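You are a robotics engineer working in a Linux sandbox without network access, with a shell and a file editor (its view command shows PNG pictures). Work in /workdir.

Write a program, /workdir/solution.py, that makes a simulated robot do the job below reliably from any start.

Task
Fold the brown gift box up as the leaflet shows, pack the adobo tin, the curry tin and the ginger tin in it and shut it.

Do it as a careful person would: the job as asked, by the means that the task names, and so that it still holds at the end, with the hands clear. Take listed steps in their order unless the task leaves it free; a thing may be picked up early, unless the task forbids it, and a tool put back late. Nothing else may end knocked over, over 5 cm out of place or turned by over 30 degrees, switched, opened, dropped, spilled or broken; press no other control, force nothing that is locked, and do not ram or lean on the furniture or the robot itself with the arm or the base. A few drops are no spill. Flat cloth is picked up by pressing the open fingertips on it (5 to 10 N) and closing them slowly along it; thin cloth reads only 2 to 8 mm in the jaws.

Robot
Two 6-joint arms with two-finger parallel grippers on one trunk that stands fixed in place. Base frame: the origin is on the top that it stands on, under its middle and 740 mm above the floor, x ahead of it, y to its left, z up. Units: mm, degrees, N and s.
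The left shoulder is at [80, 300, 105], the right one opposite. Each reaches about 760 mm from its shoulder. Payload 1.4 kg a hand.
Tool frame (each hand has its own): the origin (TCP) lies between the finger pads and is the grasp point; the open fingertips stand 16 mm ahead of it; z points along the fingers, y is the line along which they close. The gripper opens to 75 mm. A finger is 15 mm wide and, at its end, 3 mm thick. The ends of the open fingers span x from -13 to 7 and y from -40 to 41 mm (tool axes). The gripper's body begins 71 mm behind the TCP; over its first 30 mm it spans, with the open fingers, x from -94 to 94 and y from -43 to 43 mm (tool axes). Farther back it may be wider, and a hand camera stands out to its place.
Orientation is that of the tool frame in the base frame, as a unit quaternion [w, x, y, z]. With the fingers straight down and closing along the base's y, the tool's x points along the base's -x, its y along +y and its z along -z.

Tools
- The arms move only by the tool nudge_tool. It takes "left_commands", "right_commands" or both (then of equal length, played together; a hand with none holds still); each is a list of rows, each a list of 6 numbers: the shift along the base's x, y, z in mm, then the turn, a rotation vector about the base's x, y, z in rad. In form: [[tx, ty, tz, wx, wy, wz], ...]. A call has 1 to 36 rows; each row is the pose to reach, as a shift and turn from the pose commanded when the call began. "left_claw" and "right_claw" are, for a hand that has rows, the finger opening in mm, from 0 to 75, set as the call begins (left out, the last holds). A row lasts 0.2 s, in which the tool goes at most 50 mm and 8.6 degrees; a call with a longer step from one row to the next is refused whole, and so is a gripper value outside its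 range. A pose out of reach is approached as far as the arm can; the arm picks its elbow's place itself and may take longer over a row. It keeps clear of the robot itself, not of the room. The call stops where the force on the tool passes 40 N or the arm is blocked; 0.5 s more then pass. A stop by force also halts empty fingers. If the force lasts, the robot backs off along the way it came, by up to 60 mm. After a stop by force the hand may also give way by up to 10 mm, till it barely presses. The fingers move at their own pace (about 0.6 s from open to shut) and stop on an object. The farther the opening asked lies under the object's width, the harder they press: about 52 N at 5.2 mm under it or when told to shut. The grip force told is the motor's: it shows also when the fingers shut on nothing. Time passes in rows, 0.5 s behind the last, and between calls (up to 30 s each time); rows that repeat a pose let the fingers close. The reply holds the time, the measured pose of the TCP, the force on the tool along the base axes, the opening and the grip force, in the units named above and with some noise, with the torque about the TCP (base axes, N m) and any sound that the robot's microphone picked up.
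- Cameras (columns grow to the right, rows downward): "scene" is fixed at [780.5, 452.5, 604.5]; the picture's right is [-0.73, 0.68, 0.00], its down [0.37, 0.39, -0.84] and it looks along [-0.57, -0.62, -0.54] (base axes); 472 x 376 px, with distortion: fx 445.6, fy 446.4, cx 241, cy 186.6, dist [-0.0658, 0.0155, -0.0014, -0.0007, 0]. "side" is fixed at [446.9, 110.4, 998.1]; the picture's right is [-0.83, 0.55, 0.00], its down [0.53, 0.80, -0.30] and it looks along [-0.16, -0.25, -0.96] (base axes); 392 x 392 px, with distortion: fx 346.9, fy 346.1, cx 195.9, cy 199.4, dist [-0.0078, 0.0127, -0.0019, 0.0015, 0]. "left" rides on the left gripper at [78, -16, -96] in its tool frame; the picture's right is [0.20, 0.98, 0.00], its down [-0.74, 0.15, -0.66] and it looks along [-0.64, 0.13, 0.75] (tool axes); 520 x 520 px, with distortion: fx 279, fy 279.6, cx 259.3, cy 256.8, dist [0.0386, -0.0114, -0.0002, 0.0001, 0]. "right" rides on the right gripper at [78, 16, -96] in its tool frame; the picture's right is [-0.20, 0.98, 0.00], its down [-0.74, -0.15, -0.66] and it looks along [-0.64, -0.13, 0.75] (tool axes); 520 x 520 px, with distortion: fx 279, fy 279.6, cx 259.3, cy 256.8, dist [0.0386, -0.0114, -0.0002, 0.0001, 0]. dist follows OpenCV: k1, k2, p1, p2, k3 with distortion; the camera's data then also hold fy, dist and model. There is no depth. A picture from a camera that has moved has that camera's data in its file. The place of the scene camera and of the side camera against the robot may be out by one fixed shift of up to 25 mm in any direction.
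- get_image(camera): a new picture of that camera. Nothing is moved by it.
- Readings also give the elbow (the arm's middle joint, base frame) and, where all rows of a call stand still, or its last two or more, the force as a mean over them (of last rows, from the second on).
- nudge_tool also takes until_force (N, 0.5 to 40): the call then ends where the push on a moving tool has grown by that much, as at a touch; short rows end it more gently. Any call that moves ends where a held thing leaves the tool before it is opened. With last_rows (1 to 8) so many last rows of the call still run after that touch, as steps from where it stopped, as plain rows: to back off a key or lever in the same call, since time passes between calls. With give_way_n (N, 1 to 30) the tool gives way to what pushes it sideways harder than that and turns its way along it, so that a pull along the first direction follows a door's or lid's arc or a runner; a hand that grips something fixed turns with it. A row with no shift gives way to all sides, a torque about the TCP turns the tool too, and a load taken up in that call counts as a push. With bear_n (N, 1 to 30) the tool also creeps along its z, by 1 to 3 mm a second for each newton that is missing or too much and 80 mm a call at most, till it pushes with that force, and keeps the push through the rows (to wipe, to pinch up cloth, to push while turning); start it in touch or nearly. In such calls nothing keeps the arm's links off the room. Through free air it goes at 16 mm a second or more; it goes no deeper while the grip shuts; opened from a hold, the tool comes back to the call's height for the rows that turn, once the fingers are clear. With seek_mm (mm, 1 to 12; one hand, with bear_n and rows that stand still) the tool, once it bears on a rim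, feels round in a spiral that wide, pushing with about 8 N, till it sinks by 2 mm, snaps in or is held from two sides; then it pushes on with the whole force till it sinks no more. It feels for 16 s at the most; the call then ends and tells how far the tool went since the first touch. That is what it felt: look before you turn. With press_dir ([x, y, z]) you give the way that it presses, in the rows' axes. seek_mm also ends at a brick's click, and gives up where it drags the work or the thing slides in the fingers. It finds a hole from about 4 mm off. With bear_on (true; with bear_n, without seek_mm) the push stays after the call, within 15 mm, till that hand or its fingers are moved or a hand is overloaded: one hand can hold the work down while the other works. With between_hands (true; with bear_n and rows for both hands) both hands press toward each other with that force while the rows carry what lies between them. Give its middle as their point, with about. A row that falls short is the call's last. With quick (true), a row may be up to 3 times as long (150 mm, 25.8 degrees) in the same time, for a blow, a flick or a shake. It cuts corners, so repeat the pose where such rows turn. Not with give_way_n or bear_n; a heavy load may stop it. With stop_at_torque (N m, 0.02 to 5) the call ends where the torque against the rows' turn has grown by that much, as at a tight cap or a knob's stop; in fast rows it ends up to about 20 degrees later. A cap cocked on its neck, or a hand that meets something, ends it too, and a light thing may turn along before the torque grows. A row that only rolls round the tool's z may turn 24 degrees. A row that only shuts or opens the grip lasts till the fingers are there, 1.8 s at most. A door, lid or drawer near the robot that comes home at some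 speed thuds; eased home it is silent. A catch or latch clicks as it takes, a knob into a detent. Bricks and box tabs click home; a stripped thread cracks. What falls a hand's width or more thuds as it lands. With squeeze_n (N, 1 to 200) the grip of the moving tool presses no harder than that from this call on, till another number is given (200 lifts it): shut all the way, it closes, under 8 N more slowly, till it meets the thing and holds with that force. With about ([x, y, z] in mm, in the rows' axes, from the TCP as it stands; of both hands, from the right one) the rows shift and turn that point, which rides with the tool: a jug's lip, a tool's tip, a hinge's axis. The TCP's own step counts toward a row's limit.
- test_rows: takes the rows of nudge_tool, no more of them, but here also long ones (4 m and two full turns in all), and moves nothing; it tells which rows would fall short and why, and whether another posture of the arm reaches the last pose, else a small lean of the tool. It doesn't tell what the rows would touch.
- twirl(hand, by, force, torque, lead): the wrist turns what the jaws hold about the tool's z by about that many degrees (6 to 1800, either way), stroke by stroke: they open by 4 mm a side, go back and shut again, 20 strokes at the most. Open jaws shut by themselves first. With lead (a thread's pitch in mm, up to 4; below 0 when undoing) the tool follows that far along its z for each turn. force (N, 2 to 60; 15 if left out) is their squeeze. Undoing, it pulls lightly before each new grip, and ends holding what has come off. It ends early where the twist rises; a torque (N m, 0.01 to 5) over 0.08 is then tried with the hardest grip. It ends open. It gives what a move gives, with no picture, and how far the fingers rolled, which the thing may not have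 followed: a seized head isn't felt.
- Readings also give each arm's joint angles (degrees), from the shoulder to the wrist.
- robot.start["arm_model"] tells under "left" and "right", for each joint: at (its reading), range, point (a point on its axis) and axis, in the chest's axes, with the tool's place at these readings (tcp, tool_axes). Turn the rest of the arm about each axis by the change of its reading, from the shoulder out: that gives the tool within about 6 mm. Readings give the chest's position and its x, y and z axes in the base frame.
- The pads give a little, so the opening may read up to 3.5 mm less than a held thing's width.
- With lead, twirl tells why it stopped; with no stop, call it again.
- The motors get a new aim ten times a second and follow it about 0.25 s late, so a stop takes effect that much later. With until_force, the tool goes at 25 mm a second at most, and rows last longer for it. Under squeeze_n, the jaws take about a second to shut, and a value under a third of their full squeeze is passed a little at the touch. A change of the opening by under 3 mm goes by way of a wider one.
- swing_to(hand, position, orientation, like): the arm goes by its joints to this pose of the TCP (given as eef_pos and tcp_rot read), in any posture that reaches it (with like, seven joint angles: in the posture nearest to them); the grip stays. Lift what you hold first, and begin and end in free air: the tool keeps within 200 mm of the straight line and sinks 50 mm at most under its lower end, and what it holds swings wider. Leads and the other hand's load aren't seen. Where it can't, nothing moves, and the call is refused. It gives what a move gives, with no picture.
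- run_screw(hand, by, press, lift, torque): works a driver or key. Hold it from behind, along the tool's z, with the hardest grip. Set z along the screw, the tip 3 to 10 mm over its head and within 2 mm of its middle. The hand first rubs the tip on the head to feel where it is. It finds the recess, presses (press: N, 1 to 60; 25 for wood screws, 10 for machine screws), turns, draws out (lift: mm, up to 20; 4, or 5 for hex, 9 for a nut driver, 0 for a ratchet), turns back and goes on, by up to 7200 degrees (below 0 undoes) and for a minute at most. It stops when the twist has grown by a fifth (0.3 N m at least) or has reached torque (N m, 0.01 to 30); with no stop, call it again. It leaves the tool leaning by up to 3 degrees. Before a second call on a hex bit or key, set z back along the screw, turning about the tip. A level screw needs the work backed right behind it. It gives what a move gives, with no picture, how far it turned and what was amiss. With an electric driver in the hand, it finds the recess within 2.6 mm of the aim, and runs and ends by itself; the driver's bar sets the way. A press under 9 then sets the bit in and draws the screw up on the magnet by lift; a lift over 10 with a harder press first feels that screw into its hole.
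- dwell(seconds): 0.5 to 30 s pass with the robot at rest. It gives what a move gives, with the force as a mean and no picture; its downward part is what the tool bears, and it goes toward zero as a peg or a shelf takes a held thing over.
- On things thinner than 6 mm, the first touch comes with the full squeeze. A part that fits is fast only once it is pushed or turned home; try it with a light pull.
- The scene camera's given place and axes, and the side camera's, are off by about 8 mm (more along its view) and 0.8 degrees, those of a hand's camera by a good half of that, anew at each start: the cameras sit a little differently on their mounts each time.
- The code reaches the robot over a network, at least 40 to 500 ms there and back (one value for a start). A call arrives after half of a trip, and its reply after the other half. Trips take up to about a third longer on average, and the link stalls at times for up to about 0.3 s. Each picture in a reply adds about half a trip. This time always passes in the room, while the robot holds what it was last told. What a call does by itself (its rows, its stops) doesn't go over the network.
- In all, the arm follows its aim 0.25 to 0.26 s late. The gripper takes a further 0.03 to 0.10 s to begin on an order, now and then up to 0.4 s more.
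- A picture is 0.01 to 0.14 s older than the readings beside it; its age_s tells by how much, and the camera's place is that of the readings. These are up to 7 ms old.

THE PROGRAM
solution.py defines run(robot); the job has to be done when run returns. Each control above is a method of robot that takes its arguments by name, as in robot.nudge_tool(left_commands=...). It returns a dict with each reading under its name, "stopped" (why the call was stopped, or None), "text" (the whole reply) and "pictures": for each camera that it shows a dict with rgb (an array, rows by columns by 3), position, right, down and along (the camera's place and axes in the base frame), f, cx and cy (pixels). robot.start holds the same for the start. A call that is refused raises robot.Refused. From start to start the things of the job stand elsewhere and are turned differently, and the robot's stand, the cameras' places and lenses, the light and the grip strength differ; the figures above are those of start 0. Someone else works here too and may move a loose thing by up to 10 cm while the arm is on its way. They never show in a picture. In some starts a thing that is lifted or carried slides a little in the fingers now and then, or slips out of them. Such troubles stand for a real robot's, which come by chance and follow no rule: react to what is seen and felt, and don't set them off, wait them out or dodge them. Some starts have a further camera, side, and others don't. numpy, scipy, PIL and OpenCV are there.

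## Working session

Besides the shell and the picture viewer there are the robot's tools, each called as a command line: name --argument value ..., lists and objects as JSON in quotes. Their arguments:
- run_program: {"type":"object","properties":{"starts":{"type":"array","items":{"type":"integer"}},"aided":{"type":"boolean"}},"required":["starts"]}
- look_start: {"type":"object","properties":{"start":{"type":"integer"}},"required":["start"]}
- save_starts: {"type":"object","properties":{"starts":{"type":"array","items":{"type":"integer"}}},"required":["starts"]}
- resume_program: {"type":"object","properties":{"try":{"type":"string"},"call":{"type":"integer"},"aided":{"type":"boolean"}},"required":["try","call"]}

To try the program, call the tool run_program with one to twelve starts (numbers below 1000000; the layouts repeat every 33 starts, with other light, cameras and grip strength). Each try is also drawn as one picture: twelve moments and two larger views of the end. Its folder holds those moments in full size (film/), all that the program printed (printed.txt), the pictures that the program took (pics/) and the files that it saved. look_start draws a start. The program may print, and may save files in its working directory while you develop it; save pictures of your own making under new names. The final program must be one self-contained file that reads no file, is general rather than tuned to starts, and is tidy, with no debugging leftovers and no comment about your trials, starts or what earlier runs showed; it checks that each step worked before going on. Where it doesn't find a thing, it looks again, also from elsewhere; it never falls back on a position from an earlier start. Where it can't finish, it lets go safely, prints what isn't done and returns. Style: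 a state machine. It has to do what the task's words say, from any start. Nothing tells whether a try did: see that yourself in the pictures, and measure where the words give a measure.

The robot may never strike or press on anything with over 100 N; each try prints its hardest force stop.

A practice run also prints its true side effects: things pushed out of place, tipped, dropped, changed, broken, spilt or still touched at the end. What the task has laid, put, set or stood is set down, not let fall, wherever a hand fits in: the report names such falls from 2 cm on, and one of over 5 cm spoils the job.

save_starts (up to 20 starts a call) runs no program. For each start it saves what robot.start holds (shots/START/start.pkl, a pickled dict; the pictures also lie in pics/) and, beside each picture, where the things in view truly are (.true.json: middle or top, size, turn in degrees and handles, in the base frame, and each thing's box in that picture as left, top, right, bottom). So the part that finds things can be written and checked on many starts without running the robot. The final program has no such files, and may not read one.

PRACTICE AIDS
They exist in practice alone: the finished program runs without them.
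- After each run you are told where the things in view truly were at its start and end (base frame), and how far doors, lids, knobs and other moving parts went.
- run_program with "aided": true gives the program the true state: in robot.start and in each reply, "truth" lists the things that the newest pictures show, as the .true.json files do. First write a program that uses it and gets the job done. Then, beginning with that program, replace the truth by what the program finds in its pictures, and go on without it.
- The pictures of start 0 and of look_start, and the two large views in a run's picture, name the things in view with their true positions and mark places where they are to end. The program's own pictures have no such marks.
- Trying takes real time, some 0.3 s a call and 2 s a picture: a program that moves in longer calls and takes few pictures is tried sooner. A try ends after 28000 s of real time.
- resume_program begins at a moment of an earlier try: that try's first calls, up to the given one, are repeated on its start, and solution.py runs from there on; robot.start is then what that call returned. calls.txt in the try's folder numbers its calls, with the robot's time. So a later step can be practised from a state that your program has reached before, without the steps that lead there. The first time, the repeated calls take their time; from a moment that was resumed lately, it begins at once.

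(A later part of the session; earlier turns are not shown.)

```bash
cd /workdir; ls; wc -l src/*.py; cat dev/b.sh
```

```text
bak
dev
pics
runs
shots
solution.py
src
start0
tmp
   146 src/a_geometry.py
   145 src/b_arm.py
   125 src/c_box.py
   455 src/d_world.py
   211 src/e_body.py
   238 src/f_aims.py
   226 src/g_worker.py
   579 src/h_job.py
  2125 total
#!/bin/bash
# b.sh [extra files]: development build
cd /workdir; cat src/*.py dev/debug.py "$@" > solution.py; python3 -c "exec(open('solution.py').read())"
```

```bash
cd /workdir; cat src/a_geometry.py src/b_arm.py src/c_box.py
```

```text
"""Folds the gift box, packs the three tins in it and shuts it.

The program is a state machine (Job).  It keeps one estimate (World) of the arms' true geometry, the cameras' places,
the box's pose and its crease angles, and corrects it with every picture.  Units are mm, degrees, N and N m.
"""
import contextlib
import copy
import math
from typing import NamedTuple

import cv2
import numpy as np
from scipy.sparse.csgraph import dijkstra
from scipy.spatial.transform import Rotation

HANDS = ("left", "right")
SIDE = {"left": -1, "right": 1}
NAME_OF = {-1: "left", 1: "right"}
OTHER = {"left": "right", "right": "left"}
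AHEAD, ALONG, UP = np.eye(3)
TIP = np.array([0.0, 0.0, 16.0])
TCP = np.zeros(3)


class Trouble(Exception):
    """A step did not turn out as it should."""


class Stopped(Trouble):
    """The robot stopped a move, or could not finish it."""


# ---------------------------------------------------------------------------------------------------------- geometry

def sind(degrees):
    return np.sin(np.radians(degrees))


def cosd(degrees):
    return np.cos(np.radians(degrees))


def norm(vectors):
    return np.linalg.norm(vectors, axis=-1)


def unit(vectors):
    vectors = np.asarray(vectors, float)
    return vectors / np.maximum(norm(vectors), 1e-9)[..., None]


def wrapped(degrees):
    return (degrees + 180) % 360 - 180


def turn(vector):
    """The rotation about a vector by its length in degrees."""
    return Rotation.from_rotvec(np.radians(vector)).as_matrix()


def turn_between(first, second):
    """The vector whose turn takes the first axes to the second."""
    return np.degrees(Rotation.from_matrix(second @ np.swapaxes(first, -1, -2)).as_rotvec())


def turn_about(index, degrees):
    """Rotations about a coordinate axis, one for each angle."""
    out = np.zeros(np.shape(degrees) + (3, 3))
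    a, b = (index + 1) % 3, (index + 2) % 3
    out[..., index, index] = 1
    out[..., a, a] = out[..., b, b] = cosd(degrees)
    out[..., b, a] = sind(degrees)
    out[..., a, b] = -out[..., b, a]
    return out


def tool_axes(fingers, camera):
    """The tool's orientation with its fingers along one direction and its camera side toward another."""
    z = unit(fingers)
    x = unit(camera - z * np.dot(camera, z))
    return np.column_stack([x, np.cross(z, x), z])


class Aim(NamedTuple):
    """A pose of the tool, with the force and the moment that it is to put on its fingertips' surroundings."""
    place: np.ndarray
    axes: np.ndarray
    force: np.ndarray = np.zeros(3)
    moment: np.ndarray = np.zeros(3)

    @staticmethod
    def of(point, fingers, camera, force=(0, 0, 0), moment=(0, 0, 0), held=TIP):
        """The aim that brings the tool's point `held` to `point`, where the force acts."""
        axes, force = tool_axes(fingers, np.asarray(camera, float)), np.asarray(force, float)
        return Aim(point - axes @ held, axes, force, np.cross(axes @ (held - TIP), force) / 1000 + moment)

    @property
    def tip(self):
        return self.place + self.axes @ TIP

    def shifted(self, offset):
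        return self._replace(place=self.place + offset)

    def backed(self, mm):
        return self.shifted(-self.axes[:, 2] * mm)

    def pushing(self, force=(0, 0, 0), moment=(0, 0, 0)):
        return self._replace(force=np.asarray(force, float), moment=np.asarray(moment, float))

    def turned(self, rotation, pivot):
        return self._replace(place=pivot + rotation @ (self.place - pivot), axes=rotation @ self.axes)

    def toward(self, other, share):
        place, force, moment = (a + (b - a) * share for a, b in
                                ((self.place, other.place), (self.force, other.force), (self.moment, other.moment)))
        return Aim(place, turn(turn_between(self.axes, other.axes) * share) @ self.axes, force, moment)


class Frame:
    """Coordinates (f, u, z) on the box's base: f toward its front wall, u toward one of its sides, z up.

    A pose is (x, y, yaw); an array of poses gives as many frames.  The frame of side -1 is the mirror image of that of
    side +1, so one set of aims serves both hands.
    """

    def __init__(self, pose, side=1):
        self.pose = np.array(pose, float)
        self.side = side
        self.origin = self.pose * [1, 1, 0]
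        self.axes = turn_about(2, self.pose[..., 2] - 90) * [1, side, 1]

    def point(self, local):
        return self.origin + self.axes @ np.asarray(local, float)

    def points(self, local):
        return self.origin[..., None, :] + local @ np.swapaxes(self.axes, -1, -2)

    def inside(self, points):
        return (points - self.origin) @ self.axes

    def place(self, aim):
        return Aim(self.point(aim.place), self.axes @ aim.axes * [1, self.side, 1], self.axes @ aim.force,
                   self.side * self.axes @ aim.moment)

    def local(self, aim):
        return Aim(self.inside(aim.place), self.axes.T @ aim.axes * [1, self.side, 1])


# --------------------------------------------------------------------------------------------------------------- arms

class Arm:
    """Closed-form kinematics of one arm, as it is read and as it truly stands.

    The errors are: joint offsets (6), the foot's shift (3) and lean (2), the tool's shift (3), sag under gravity (4).
    """
    JOINTS = [0, 1, 3, 4, 5, 6]
    STRAIGHT = np.array([0, 0, 90, 0, 90, 0.0])
    TOOL = np.array([[0, 0, 1], [0, 1, 0], [-1, 0, 0.0]])
    ERRORS = 18
    LEANS = np.array([unit(np.subtract(way, 1)) * angle for angle in (2, 4, 7, 10, 14) for way in np.ndindex(3, 3, 3)])

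    def __init__(self, model, chest):
        at = np.array(model["at"], float)[self.JOINTS]
        self.limits = np.array(model["range"], float)[self.JOINTS]
        points = np.vstack([np.array(model["point"], float)[self.JOINTS], model["tcp"]]) + chest
        axes = unit(np.array(model["axis"], float)[self.JOINTS])
        for i in range(6):
            step = turn(axes[i] * (self.STRAIGHT[i] - at[i]))
            points[i:] = (points[i:] - points[i]) @ step.T + points[i]
            axes[i:] = axes[i:] @ step.T
        self.sign = np.sign(axes[range(6), [2, 1, 1, 1, 2, 0]])
        self.foot = points[0] * [1, 1, 0]
        flat = (points - self.foot) * [1, 0, 1]
        wrist = np.array([flat[4, 0], 0, flat[5, 2]])
        self.shoulder = flat[1]
        self.links = np.array([flat[2] - flat[1], flat[3] - flat[2], wrist - flat[3], flat[6] - wrist])
        self.planar = self.links[:3, 0] + 1j * self.links[:3, 2]
        self.error = np.zeros(self.ERRORS)

    def loads(self, joints):
        """The torque of gravity on each joint, as a share of a usual one."""
        angles = (joints - self.STRAIGHT) * self.sign
        pitch = np.cumsum(angles[..., 1:4], axis=-1)
        upper, fore, last = np.moveaxis((self.planar * np.exp(-1j * np.radians(pitch))).real, -1, 0)
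        hand = 1.1 * last + 90 * cosd(pitch[..., 2]) * cosd(angles[..., 4])
        sideways = -sind(pitch[..., 2]) * sind(angles[..., 4])
        none = np.zeros_like(hand)
        return np.stack([none, (2.6 * upper + 1.6 * fore + hand) / 900, (1.6 * fore + hand) / 500, hand / 150, sideways, none], -1) * self.sign

    def offsets(self, joints, error):
        return error[:6] + self.loads(joints) * np.r_[0, error[14:18], 0]

    def chain(self, joints, error=None):
        """The tool's place and axes, and the shoulder, elbow, forearm's end, wrist and wrist motor, at these readings."""
        error = self.error if error is None else error
        angles = (joints + self.offsets(joints, error) - self.STRAIGHT) * self.sign
        frame = turn_about(0, error[9]) @ turn_about(1, error[10]) @ turn_about(2, angles[..., 0])
        points = [self.foot + error[6:9] + frame @ self.shoulder]
        for i in range(3):
            frame = frame @ turn_about(1, angles[..., i + 1])
            points.append(points[-1] + frame @ self.links[i])
        points.append(points[3] + 55 * frame[..., 2])
        frame = frame @ turn_about(2, angles[..., 4]) @ turn_about(0, angles[..., 5])
        axes = frame @ self.TOOL
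        return points[3] + frame @ self.links[3] + axes @ error[11:14], axes, np.stack(points, -2)

    def true(self, joints, error=None):
        return Aim(*self.chain(joints, error)[:2])

    def read(self, joints):
        return self.true(joints, np.zeros(self.ERRORS))

    def solve(self, aim):
        """The joint readings that truly give this pose, and the room in degrees that they leave to the limits."""
        error = self.error
        lean = turn_about(0, error[9]) @ turn_about(1, error[10])
        wrist = (aim.place - aim.axes @ (error[11:14] + self.TOOL.T @ self.links[3]) - self.foot - error[6:9]) @ lean
        yaw = np.degrees(np.arctan2(wrist[..., 1], wrist[..., 0]))
        frame = turn_about(2, -yaw) @ lean.T @ aim.axes @ self.TOOL.T
        side = np.arcsin(np.clip(frame[..., 1, 0], -1, 1))
        pitch = np.arctan2(-frame[..., 2, 0], frame[..., 0, 0])
        pitch = np.where(pitch < -2, pitch + 2 * np.pi, pitch)
        roll = np.arctan2(-frame[..., 1, 2], frame[..., 1, 1])
        upper, fore, last = self.planar
        span = (np.hypot(wrist[..., 0], wrist[..., 1]) - self.shoulder[0] + 1j * (wrist[..., 2] - self.shoulder[2])
                - last * np.exp(-1j * pitch))
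        cosine = (abs(span) ** 2 - abs(upper) ** 2 - abs(fore) ** 2) / (2 * abs(upper) * abs(fore))
        elbow = np.arccos(np.clip(cosine, -1, 1)) + np.angle(fore / upper)
        lift = -np.angle(span / (upper + fore * np.exp(-1j * elbow)))
        angles = np.degrees(np.stack([np.radians(yaw), lift, elbow, pitch - lift - elbow, side, roll], -1))
        joints = angles * self.sign + self.STRAIGHT
        joints = joints - self.offsets(joints - error[:6], error)
        room = np.minimum(joints - self.limits[:, 0], self.limits[:, 1] - joints).min(-1)
        return joints, np.minimum(room, 200 * (0.97 - cosine))

    def reach(self, aim):
        """The joint readings for an aim; the tool leans about its fingertips by as little as the joints' limits need."""
        joints, room = self.solve(aim)
        if room > 2.5:
            return joints
        axes = turn(self.LEANS) @ aim.axes
        joints, room = self.solve(Aim(aim.tip - axes @ TIP, axes))
        best = (10 * np.minimum(room, 2.5) - norm(self.LEANS)).argmax()
        if room[best] < 1.5:
            raise Trouble(f"the place {aim.place.round()} is out of reach")
        return joints[best]


class Balls(NamedTuple):
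    """A shape made of spheres."""
    centres: np.ndarray
    radii: np.ndarray

    def part(self, which):
        return Balls(self.centres[..., which, :], self.radii[which])

    def joined(self, *others):
        return Balls(*(np.concatenate(parts) for parts in zip(self, *others)))

    def gap_to(self, other):
        """The least distance between the surfaces of two shapes."""
        between = norm(self.centres[..., :, None, :] - other.centres[..., None, :, :])
        return (between - self.radii[:, None] - other.radii).min((-1, -2))


# Spheres as (x, y, z, radius) in the tool's frame; a finger's y counts from its pad.
FINGER = np.array([(-1, 1, 11, 6), (-6, 2, 0, 11), (-3, 4, -17, 11), (-21, 4, -19, 11), (-4, 9, -37, 15), (-35, 9, -38, 15),
                   (-5, 13, -55, 17), (-38, 13, -55, 17), (-72, 13, -56, 17)], float)
PALM = np.array([(x, y, -76, 21) for x in (-79, -44, -8) for y in (-26, 26)] + [(-44, y, -70, 15) for y in (-52, 52)]
                + [(-44, 0, z, 32) for z in (-110, -145, -180)], float)
STALK = np.array([(0, 0, -116, 12), (25, 5, -112, 10), (50, 10, -106, 10), (81, 16, -101, 19)], float)
FINGERS = slice(0, 2 * len(FINGER))
GRIPPER = slice(0, FINGERS.stop + len(PALM))
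HAND = slice(0, GRIPPER.stop + len(STALK))
MOVING = slice(0, HAND.stop + 8)
STAND = slice(MOVING.stop, None)
TRUNK = Balls(np.array([(0, 0, z) for z in range(20, 700, 45)], float), np.r_[50, np.full(15, 30.0)])


def arm_balls(arm, hand, joints, gap):
    """The arm at these joint readings as spheres, from the fingers to the foot."""
    place, axes, points = arm.chain(joints)
    finger = FINGER + [0, gap / 2, 0, 0]
    tool = np.vstack([finger, finger * [1, -1, 1, 1], PALM, STALK * [1, SIDE[hand], 1, 1]])
    shoulder, elbow, forearm, wrist, motor = np.moveaxis(points, -2, 0)
    quarters = (0.25, 0.5, 0.75)
    links = [(wrist, 40), (motor, 38), (forearm, 42), *((forearm + (elbow - forearm) * t, 38) for t in quarters), (elbow, 52),
             *((elbow + (shoulder - elbow) * t, 40) for t in quarters), (shoulder, 48),
             (np.broadcast_to(arm.foot + 25 * UP, shoulder.shape), 48)]
    centres = place[..., None, :] + tool[:, :3] @ np.swapaxes(axes, -1, -2)
    return Balls(np.concatenate([centres, np.stack([p for p, _ in links], -2)], -2), np.r_[tool[:, 3], [r for _, r in links]])


# ---------------------------------------------------------------------------------------------------------------- box

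CARD = 3.0


def mirrored(half):
    return half + [(f, -u) for f, u in half[::-1]]


def blank_panels():
    """Each panel of the flat blank: its parent, a point and the direction of its crease, and its outline (f, u)."""
    ear = [(66, 100), (126.5, 100), (125, 135), (110, 160), (66, 160)]
    wing = [(-131.5, 92), (-132, 100), (-137.5, 111), (-149.7, 125.3), (-166, 138.5), (-185, 148), (-226.5, 148), (-247.3, 94), (-247.3, 92)]
    panels = {
        "base": (None, (0, 0), (0, 0), mirrored([(64, 103.3), (-64, 103.3)])),
        "front": ("base", (64, 0), (0, -1), mirrored([(117.5, 0.1), (120.7, 7.8), (129, 11), (129, 100), (64, 100)])),
        "back": ("base", (-64, 0), (0, 1), mirrored([(-64, 100), (-129, 100)])),
        "lid": ("back", (-129, 0), (0, 1), mirrored([(-129, 92), (-254.3, 92)])),
        "flap": ("lid", (-254.3, 0), (0, 1), mirrored([(-254.3, 87.4), (-294, 87.4), (-306, 82.5), (-312, 70)])),
    }
    for side, sign in SIDE.items():
        for name, parent, crease, outline in (
                ("front ear", "front", 100, ear),
                ("back ear", "back", 100, [(-f, u) for f, u in ear]),
                ("outer", "base", 103.3, [(65.4, 103.3), (65.4, 168.4), (-65.4, 168.4), (-65.4, 103.3)]),
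                ("top", side + " outer", 168.4, [(61.2, 168.4), (61.2, 175.2), (-61.2, 175.2), (-61.2, 168.4)]),
                ("inner", side + " top", 175.2, [(60, 175.2), (60, 238), (-60, 238), (-60, 175.2)]),
                ("wing", "lid", 92, wing)):
            panels[f"{side} {name}"] = (parent, (0, sign * crease), (sign, 0), [(f, sign * u) for f, u in outline])
    return panels


PANELS = blank_panels()
NAMES = list(PANELS)


def anticlockwise(outline):
    outline = np.array(outline, np.float32)
    return outline.astype(float)[::1 if cv2.contourArea(outline, True) > 0 else -1]


def sides_of(outline):
    """The start, end and right-hand normal of each side of a polygon."""
    ends = np.roll(outline, -1, axis=0)
    return zip(outline, ends, unit((ends - outline)[:, ::-1] * [1, -1]))


def panel_bounds():
    """Half planes (normal, offset) that enclose each panel, the same number for all."""
    hulls = [anticlockwise(cv2.convexHull(np.array(outline, np.float32))[:, 0]) for *_, outline in PANELS.values()]
    most = max(len(hull) for hull in hulls)
    return np.array([np.resize([(*normal, -normal @ start) for start, _, normal in sides_of(hull)], (most, 3)) for hull in hulls])


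def rim_points(step=6):
    """Points along all outlines: (f, u), the outward normal, the panel's number and the number of the straight edge."""
    sides = [(panel, *side) for panel, (*_, outline) in enumerate(PANELS.values())
             for side in sides_of(anticlockwise(outline)) if norm(side[1] - side[0]) > step]
    rows = np.array([(*(start + (end - start) * share), *normal, panel, edge)
                     for edge, (panel, start, end, normal) in enumerate(sides)
                     for count in [int(norm(end - start) / step)] for share in (np.arange(count) + 0.5) / count])
    return rows[:, :2], rows[:, 2:4], rows[:, 4].astype(int), rows[:, 5].astype(int)


def lineage(name):
    return {name} | lineage(PANELS[name][0]) if name else set()


BOUNDS = panel_bounds()
RIM, RIM_NORMAL, RIM_PANEL, RIM_EDGE = rim_points()
PIVOTS = np.array([(*pivot, CARD / 2) for _, pivot, _, _ in PANELS.values()])
CREASES = np.array([(*direction, 0) for _, _, direction, _ in PANELS.values()], float)
MOVED_BY = np.array([[crease in lineage(name) for crease in NAMES] for name in NAMES])


class Box:
    """The box's panels in space, for a pose (x, y, yaw, z, tilt about x, tilt about y) and the crease angles."""

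    def __init__(self, pose, angles):
        self.centre = np.array([pose[0], pose[1], pose[3]])
        turns, shifts = [turn([pose[4], pose[5], 0]) @ Frame(pose[:3]).axes], [self.centre]
        for name, own, pivot in list(zip(NAMES, turn(CREASES * angles[:, None]), PIVOTS))[1:]:
            parent = NAMES.index(PANELS[name][0])
            turns.append(turns[parent] @ own)
            shifts.append(turns[parent] @ (pivot - own @ pivot) + shifts[parent])
        self.turns, self.shifts = np.array(turns), np.array(shifts)

    def points(self, panels, flat):
        """Where points of the flat blank, each on one of these panels, are now."""
        return np.einsum("nij,nj->ni", self.turns[panels], flat) + self.shifts[panels]

    def rim(self, outward=0):
        return self.points(RIM_PANEL, np.c_[RIM + outward * RIM_NORMAL, np.zeros(len(RIM))])

    def local(self, points):
        """The points in each panel's coordinates, with heights from the middle of the card: (panel, point, 3)."""
        return (np.reshape(points, (1, -1, 3)) - self.shifts[:, None]) @ self.turns - CARD / 2 * UP

    @staticmethod
    def outside(local):
        return (local[..., :2] @ np.swapaxes(BOUNDS[..., :2], 1, 2) + BOUNDS[:, None, :, 2]).max(-1)

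    def gap_to(self, balls):
        local = self.local(balls.centres)
        away = np.hypot(np.maximum(self.outside(local), 0), local[..., 2]).min(0) - CARD / 2
        return (away.reshape(balls.centres.shape[:-1]) - balls.radii).min(-1)

    def hits(self, eye, points, margin=0.0):
        """How far behind each point the line of sight through it meets each panel; infinite where it misses."""
        start, ends = self.local(eye), self.local(points)
        share = start[..., 2] / (start[..., 2] - ends[..., 2] + 1e-9)
        met = (share > 0) & (self.outside(start + (ends - start) * share[..., None]) < margin)
        return np.where(met, (share - 1) * norm(points - eye), np.inf)

    def motions(self, panels, points):
        """How the points move for a unit change of each pose value and crease angle: (point, value, 3)."""
        every = np.arange(len(NAMES))
        axes = np.vstack([UP, AHEAD, ALONG, np.einsum("nij,nj->ni", self.turns, CREASES)])
        pivots = np.vstack([np.tile(self.centre, (3, 1)), self.points(every, PIVOTS)])
        moved = np.c_[np.ones((len(points), 3)), MOVED_BY[panels]]
        swings = np.radians(np.cross(axes, points[:, None] - pivots)) * moved[..., None]
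        shifts = np.tile(np.eye(3), (len(points), 1, 1))
        return np.concatenate([shifts[:, :2], swings[:, :1], shifts[:, 2:], swings[:, 1:]], axis=1)
```

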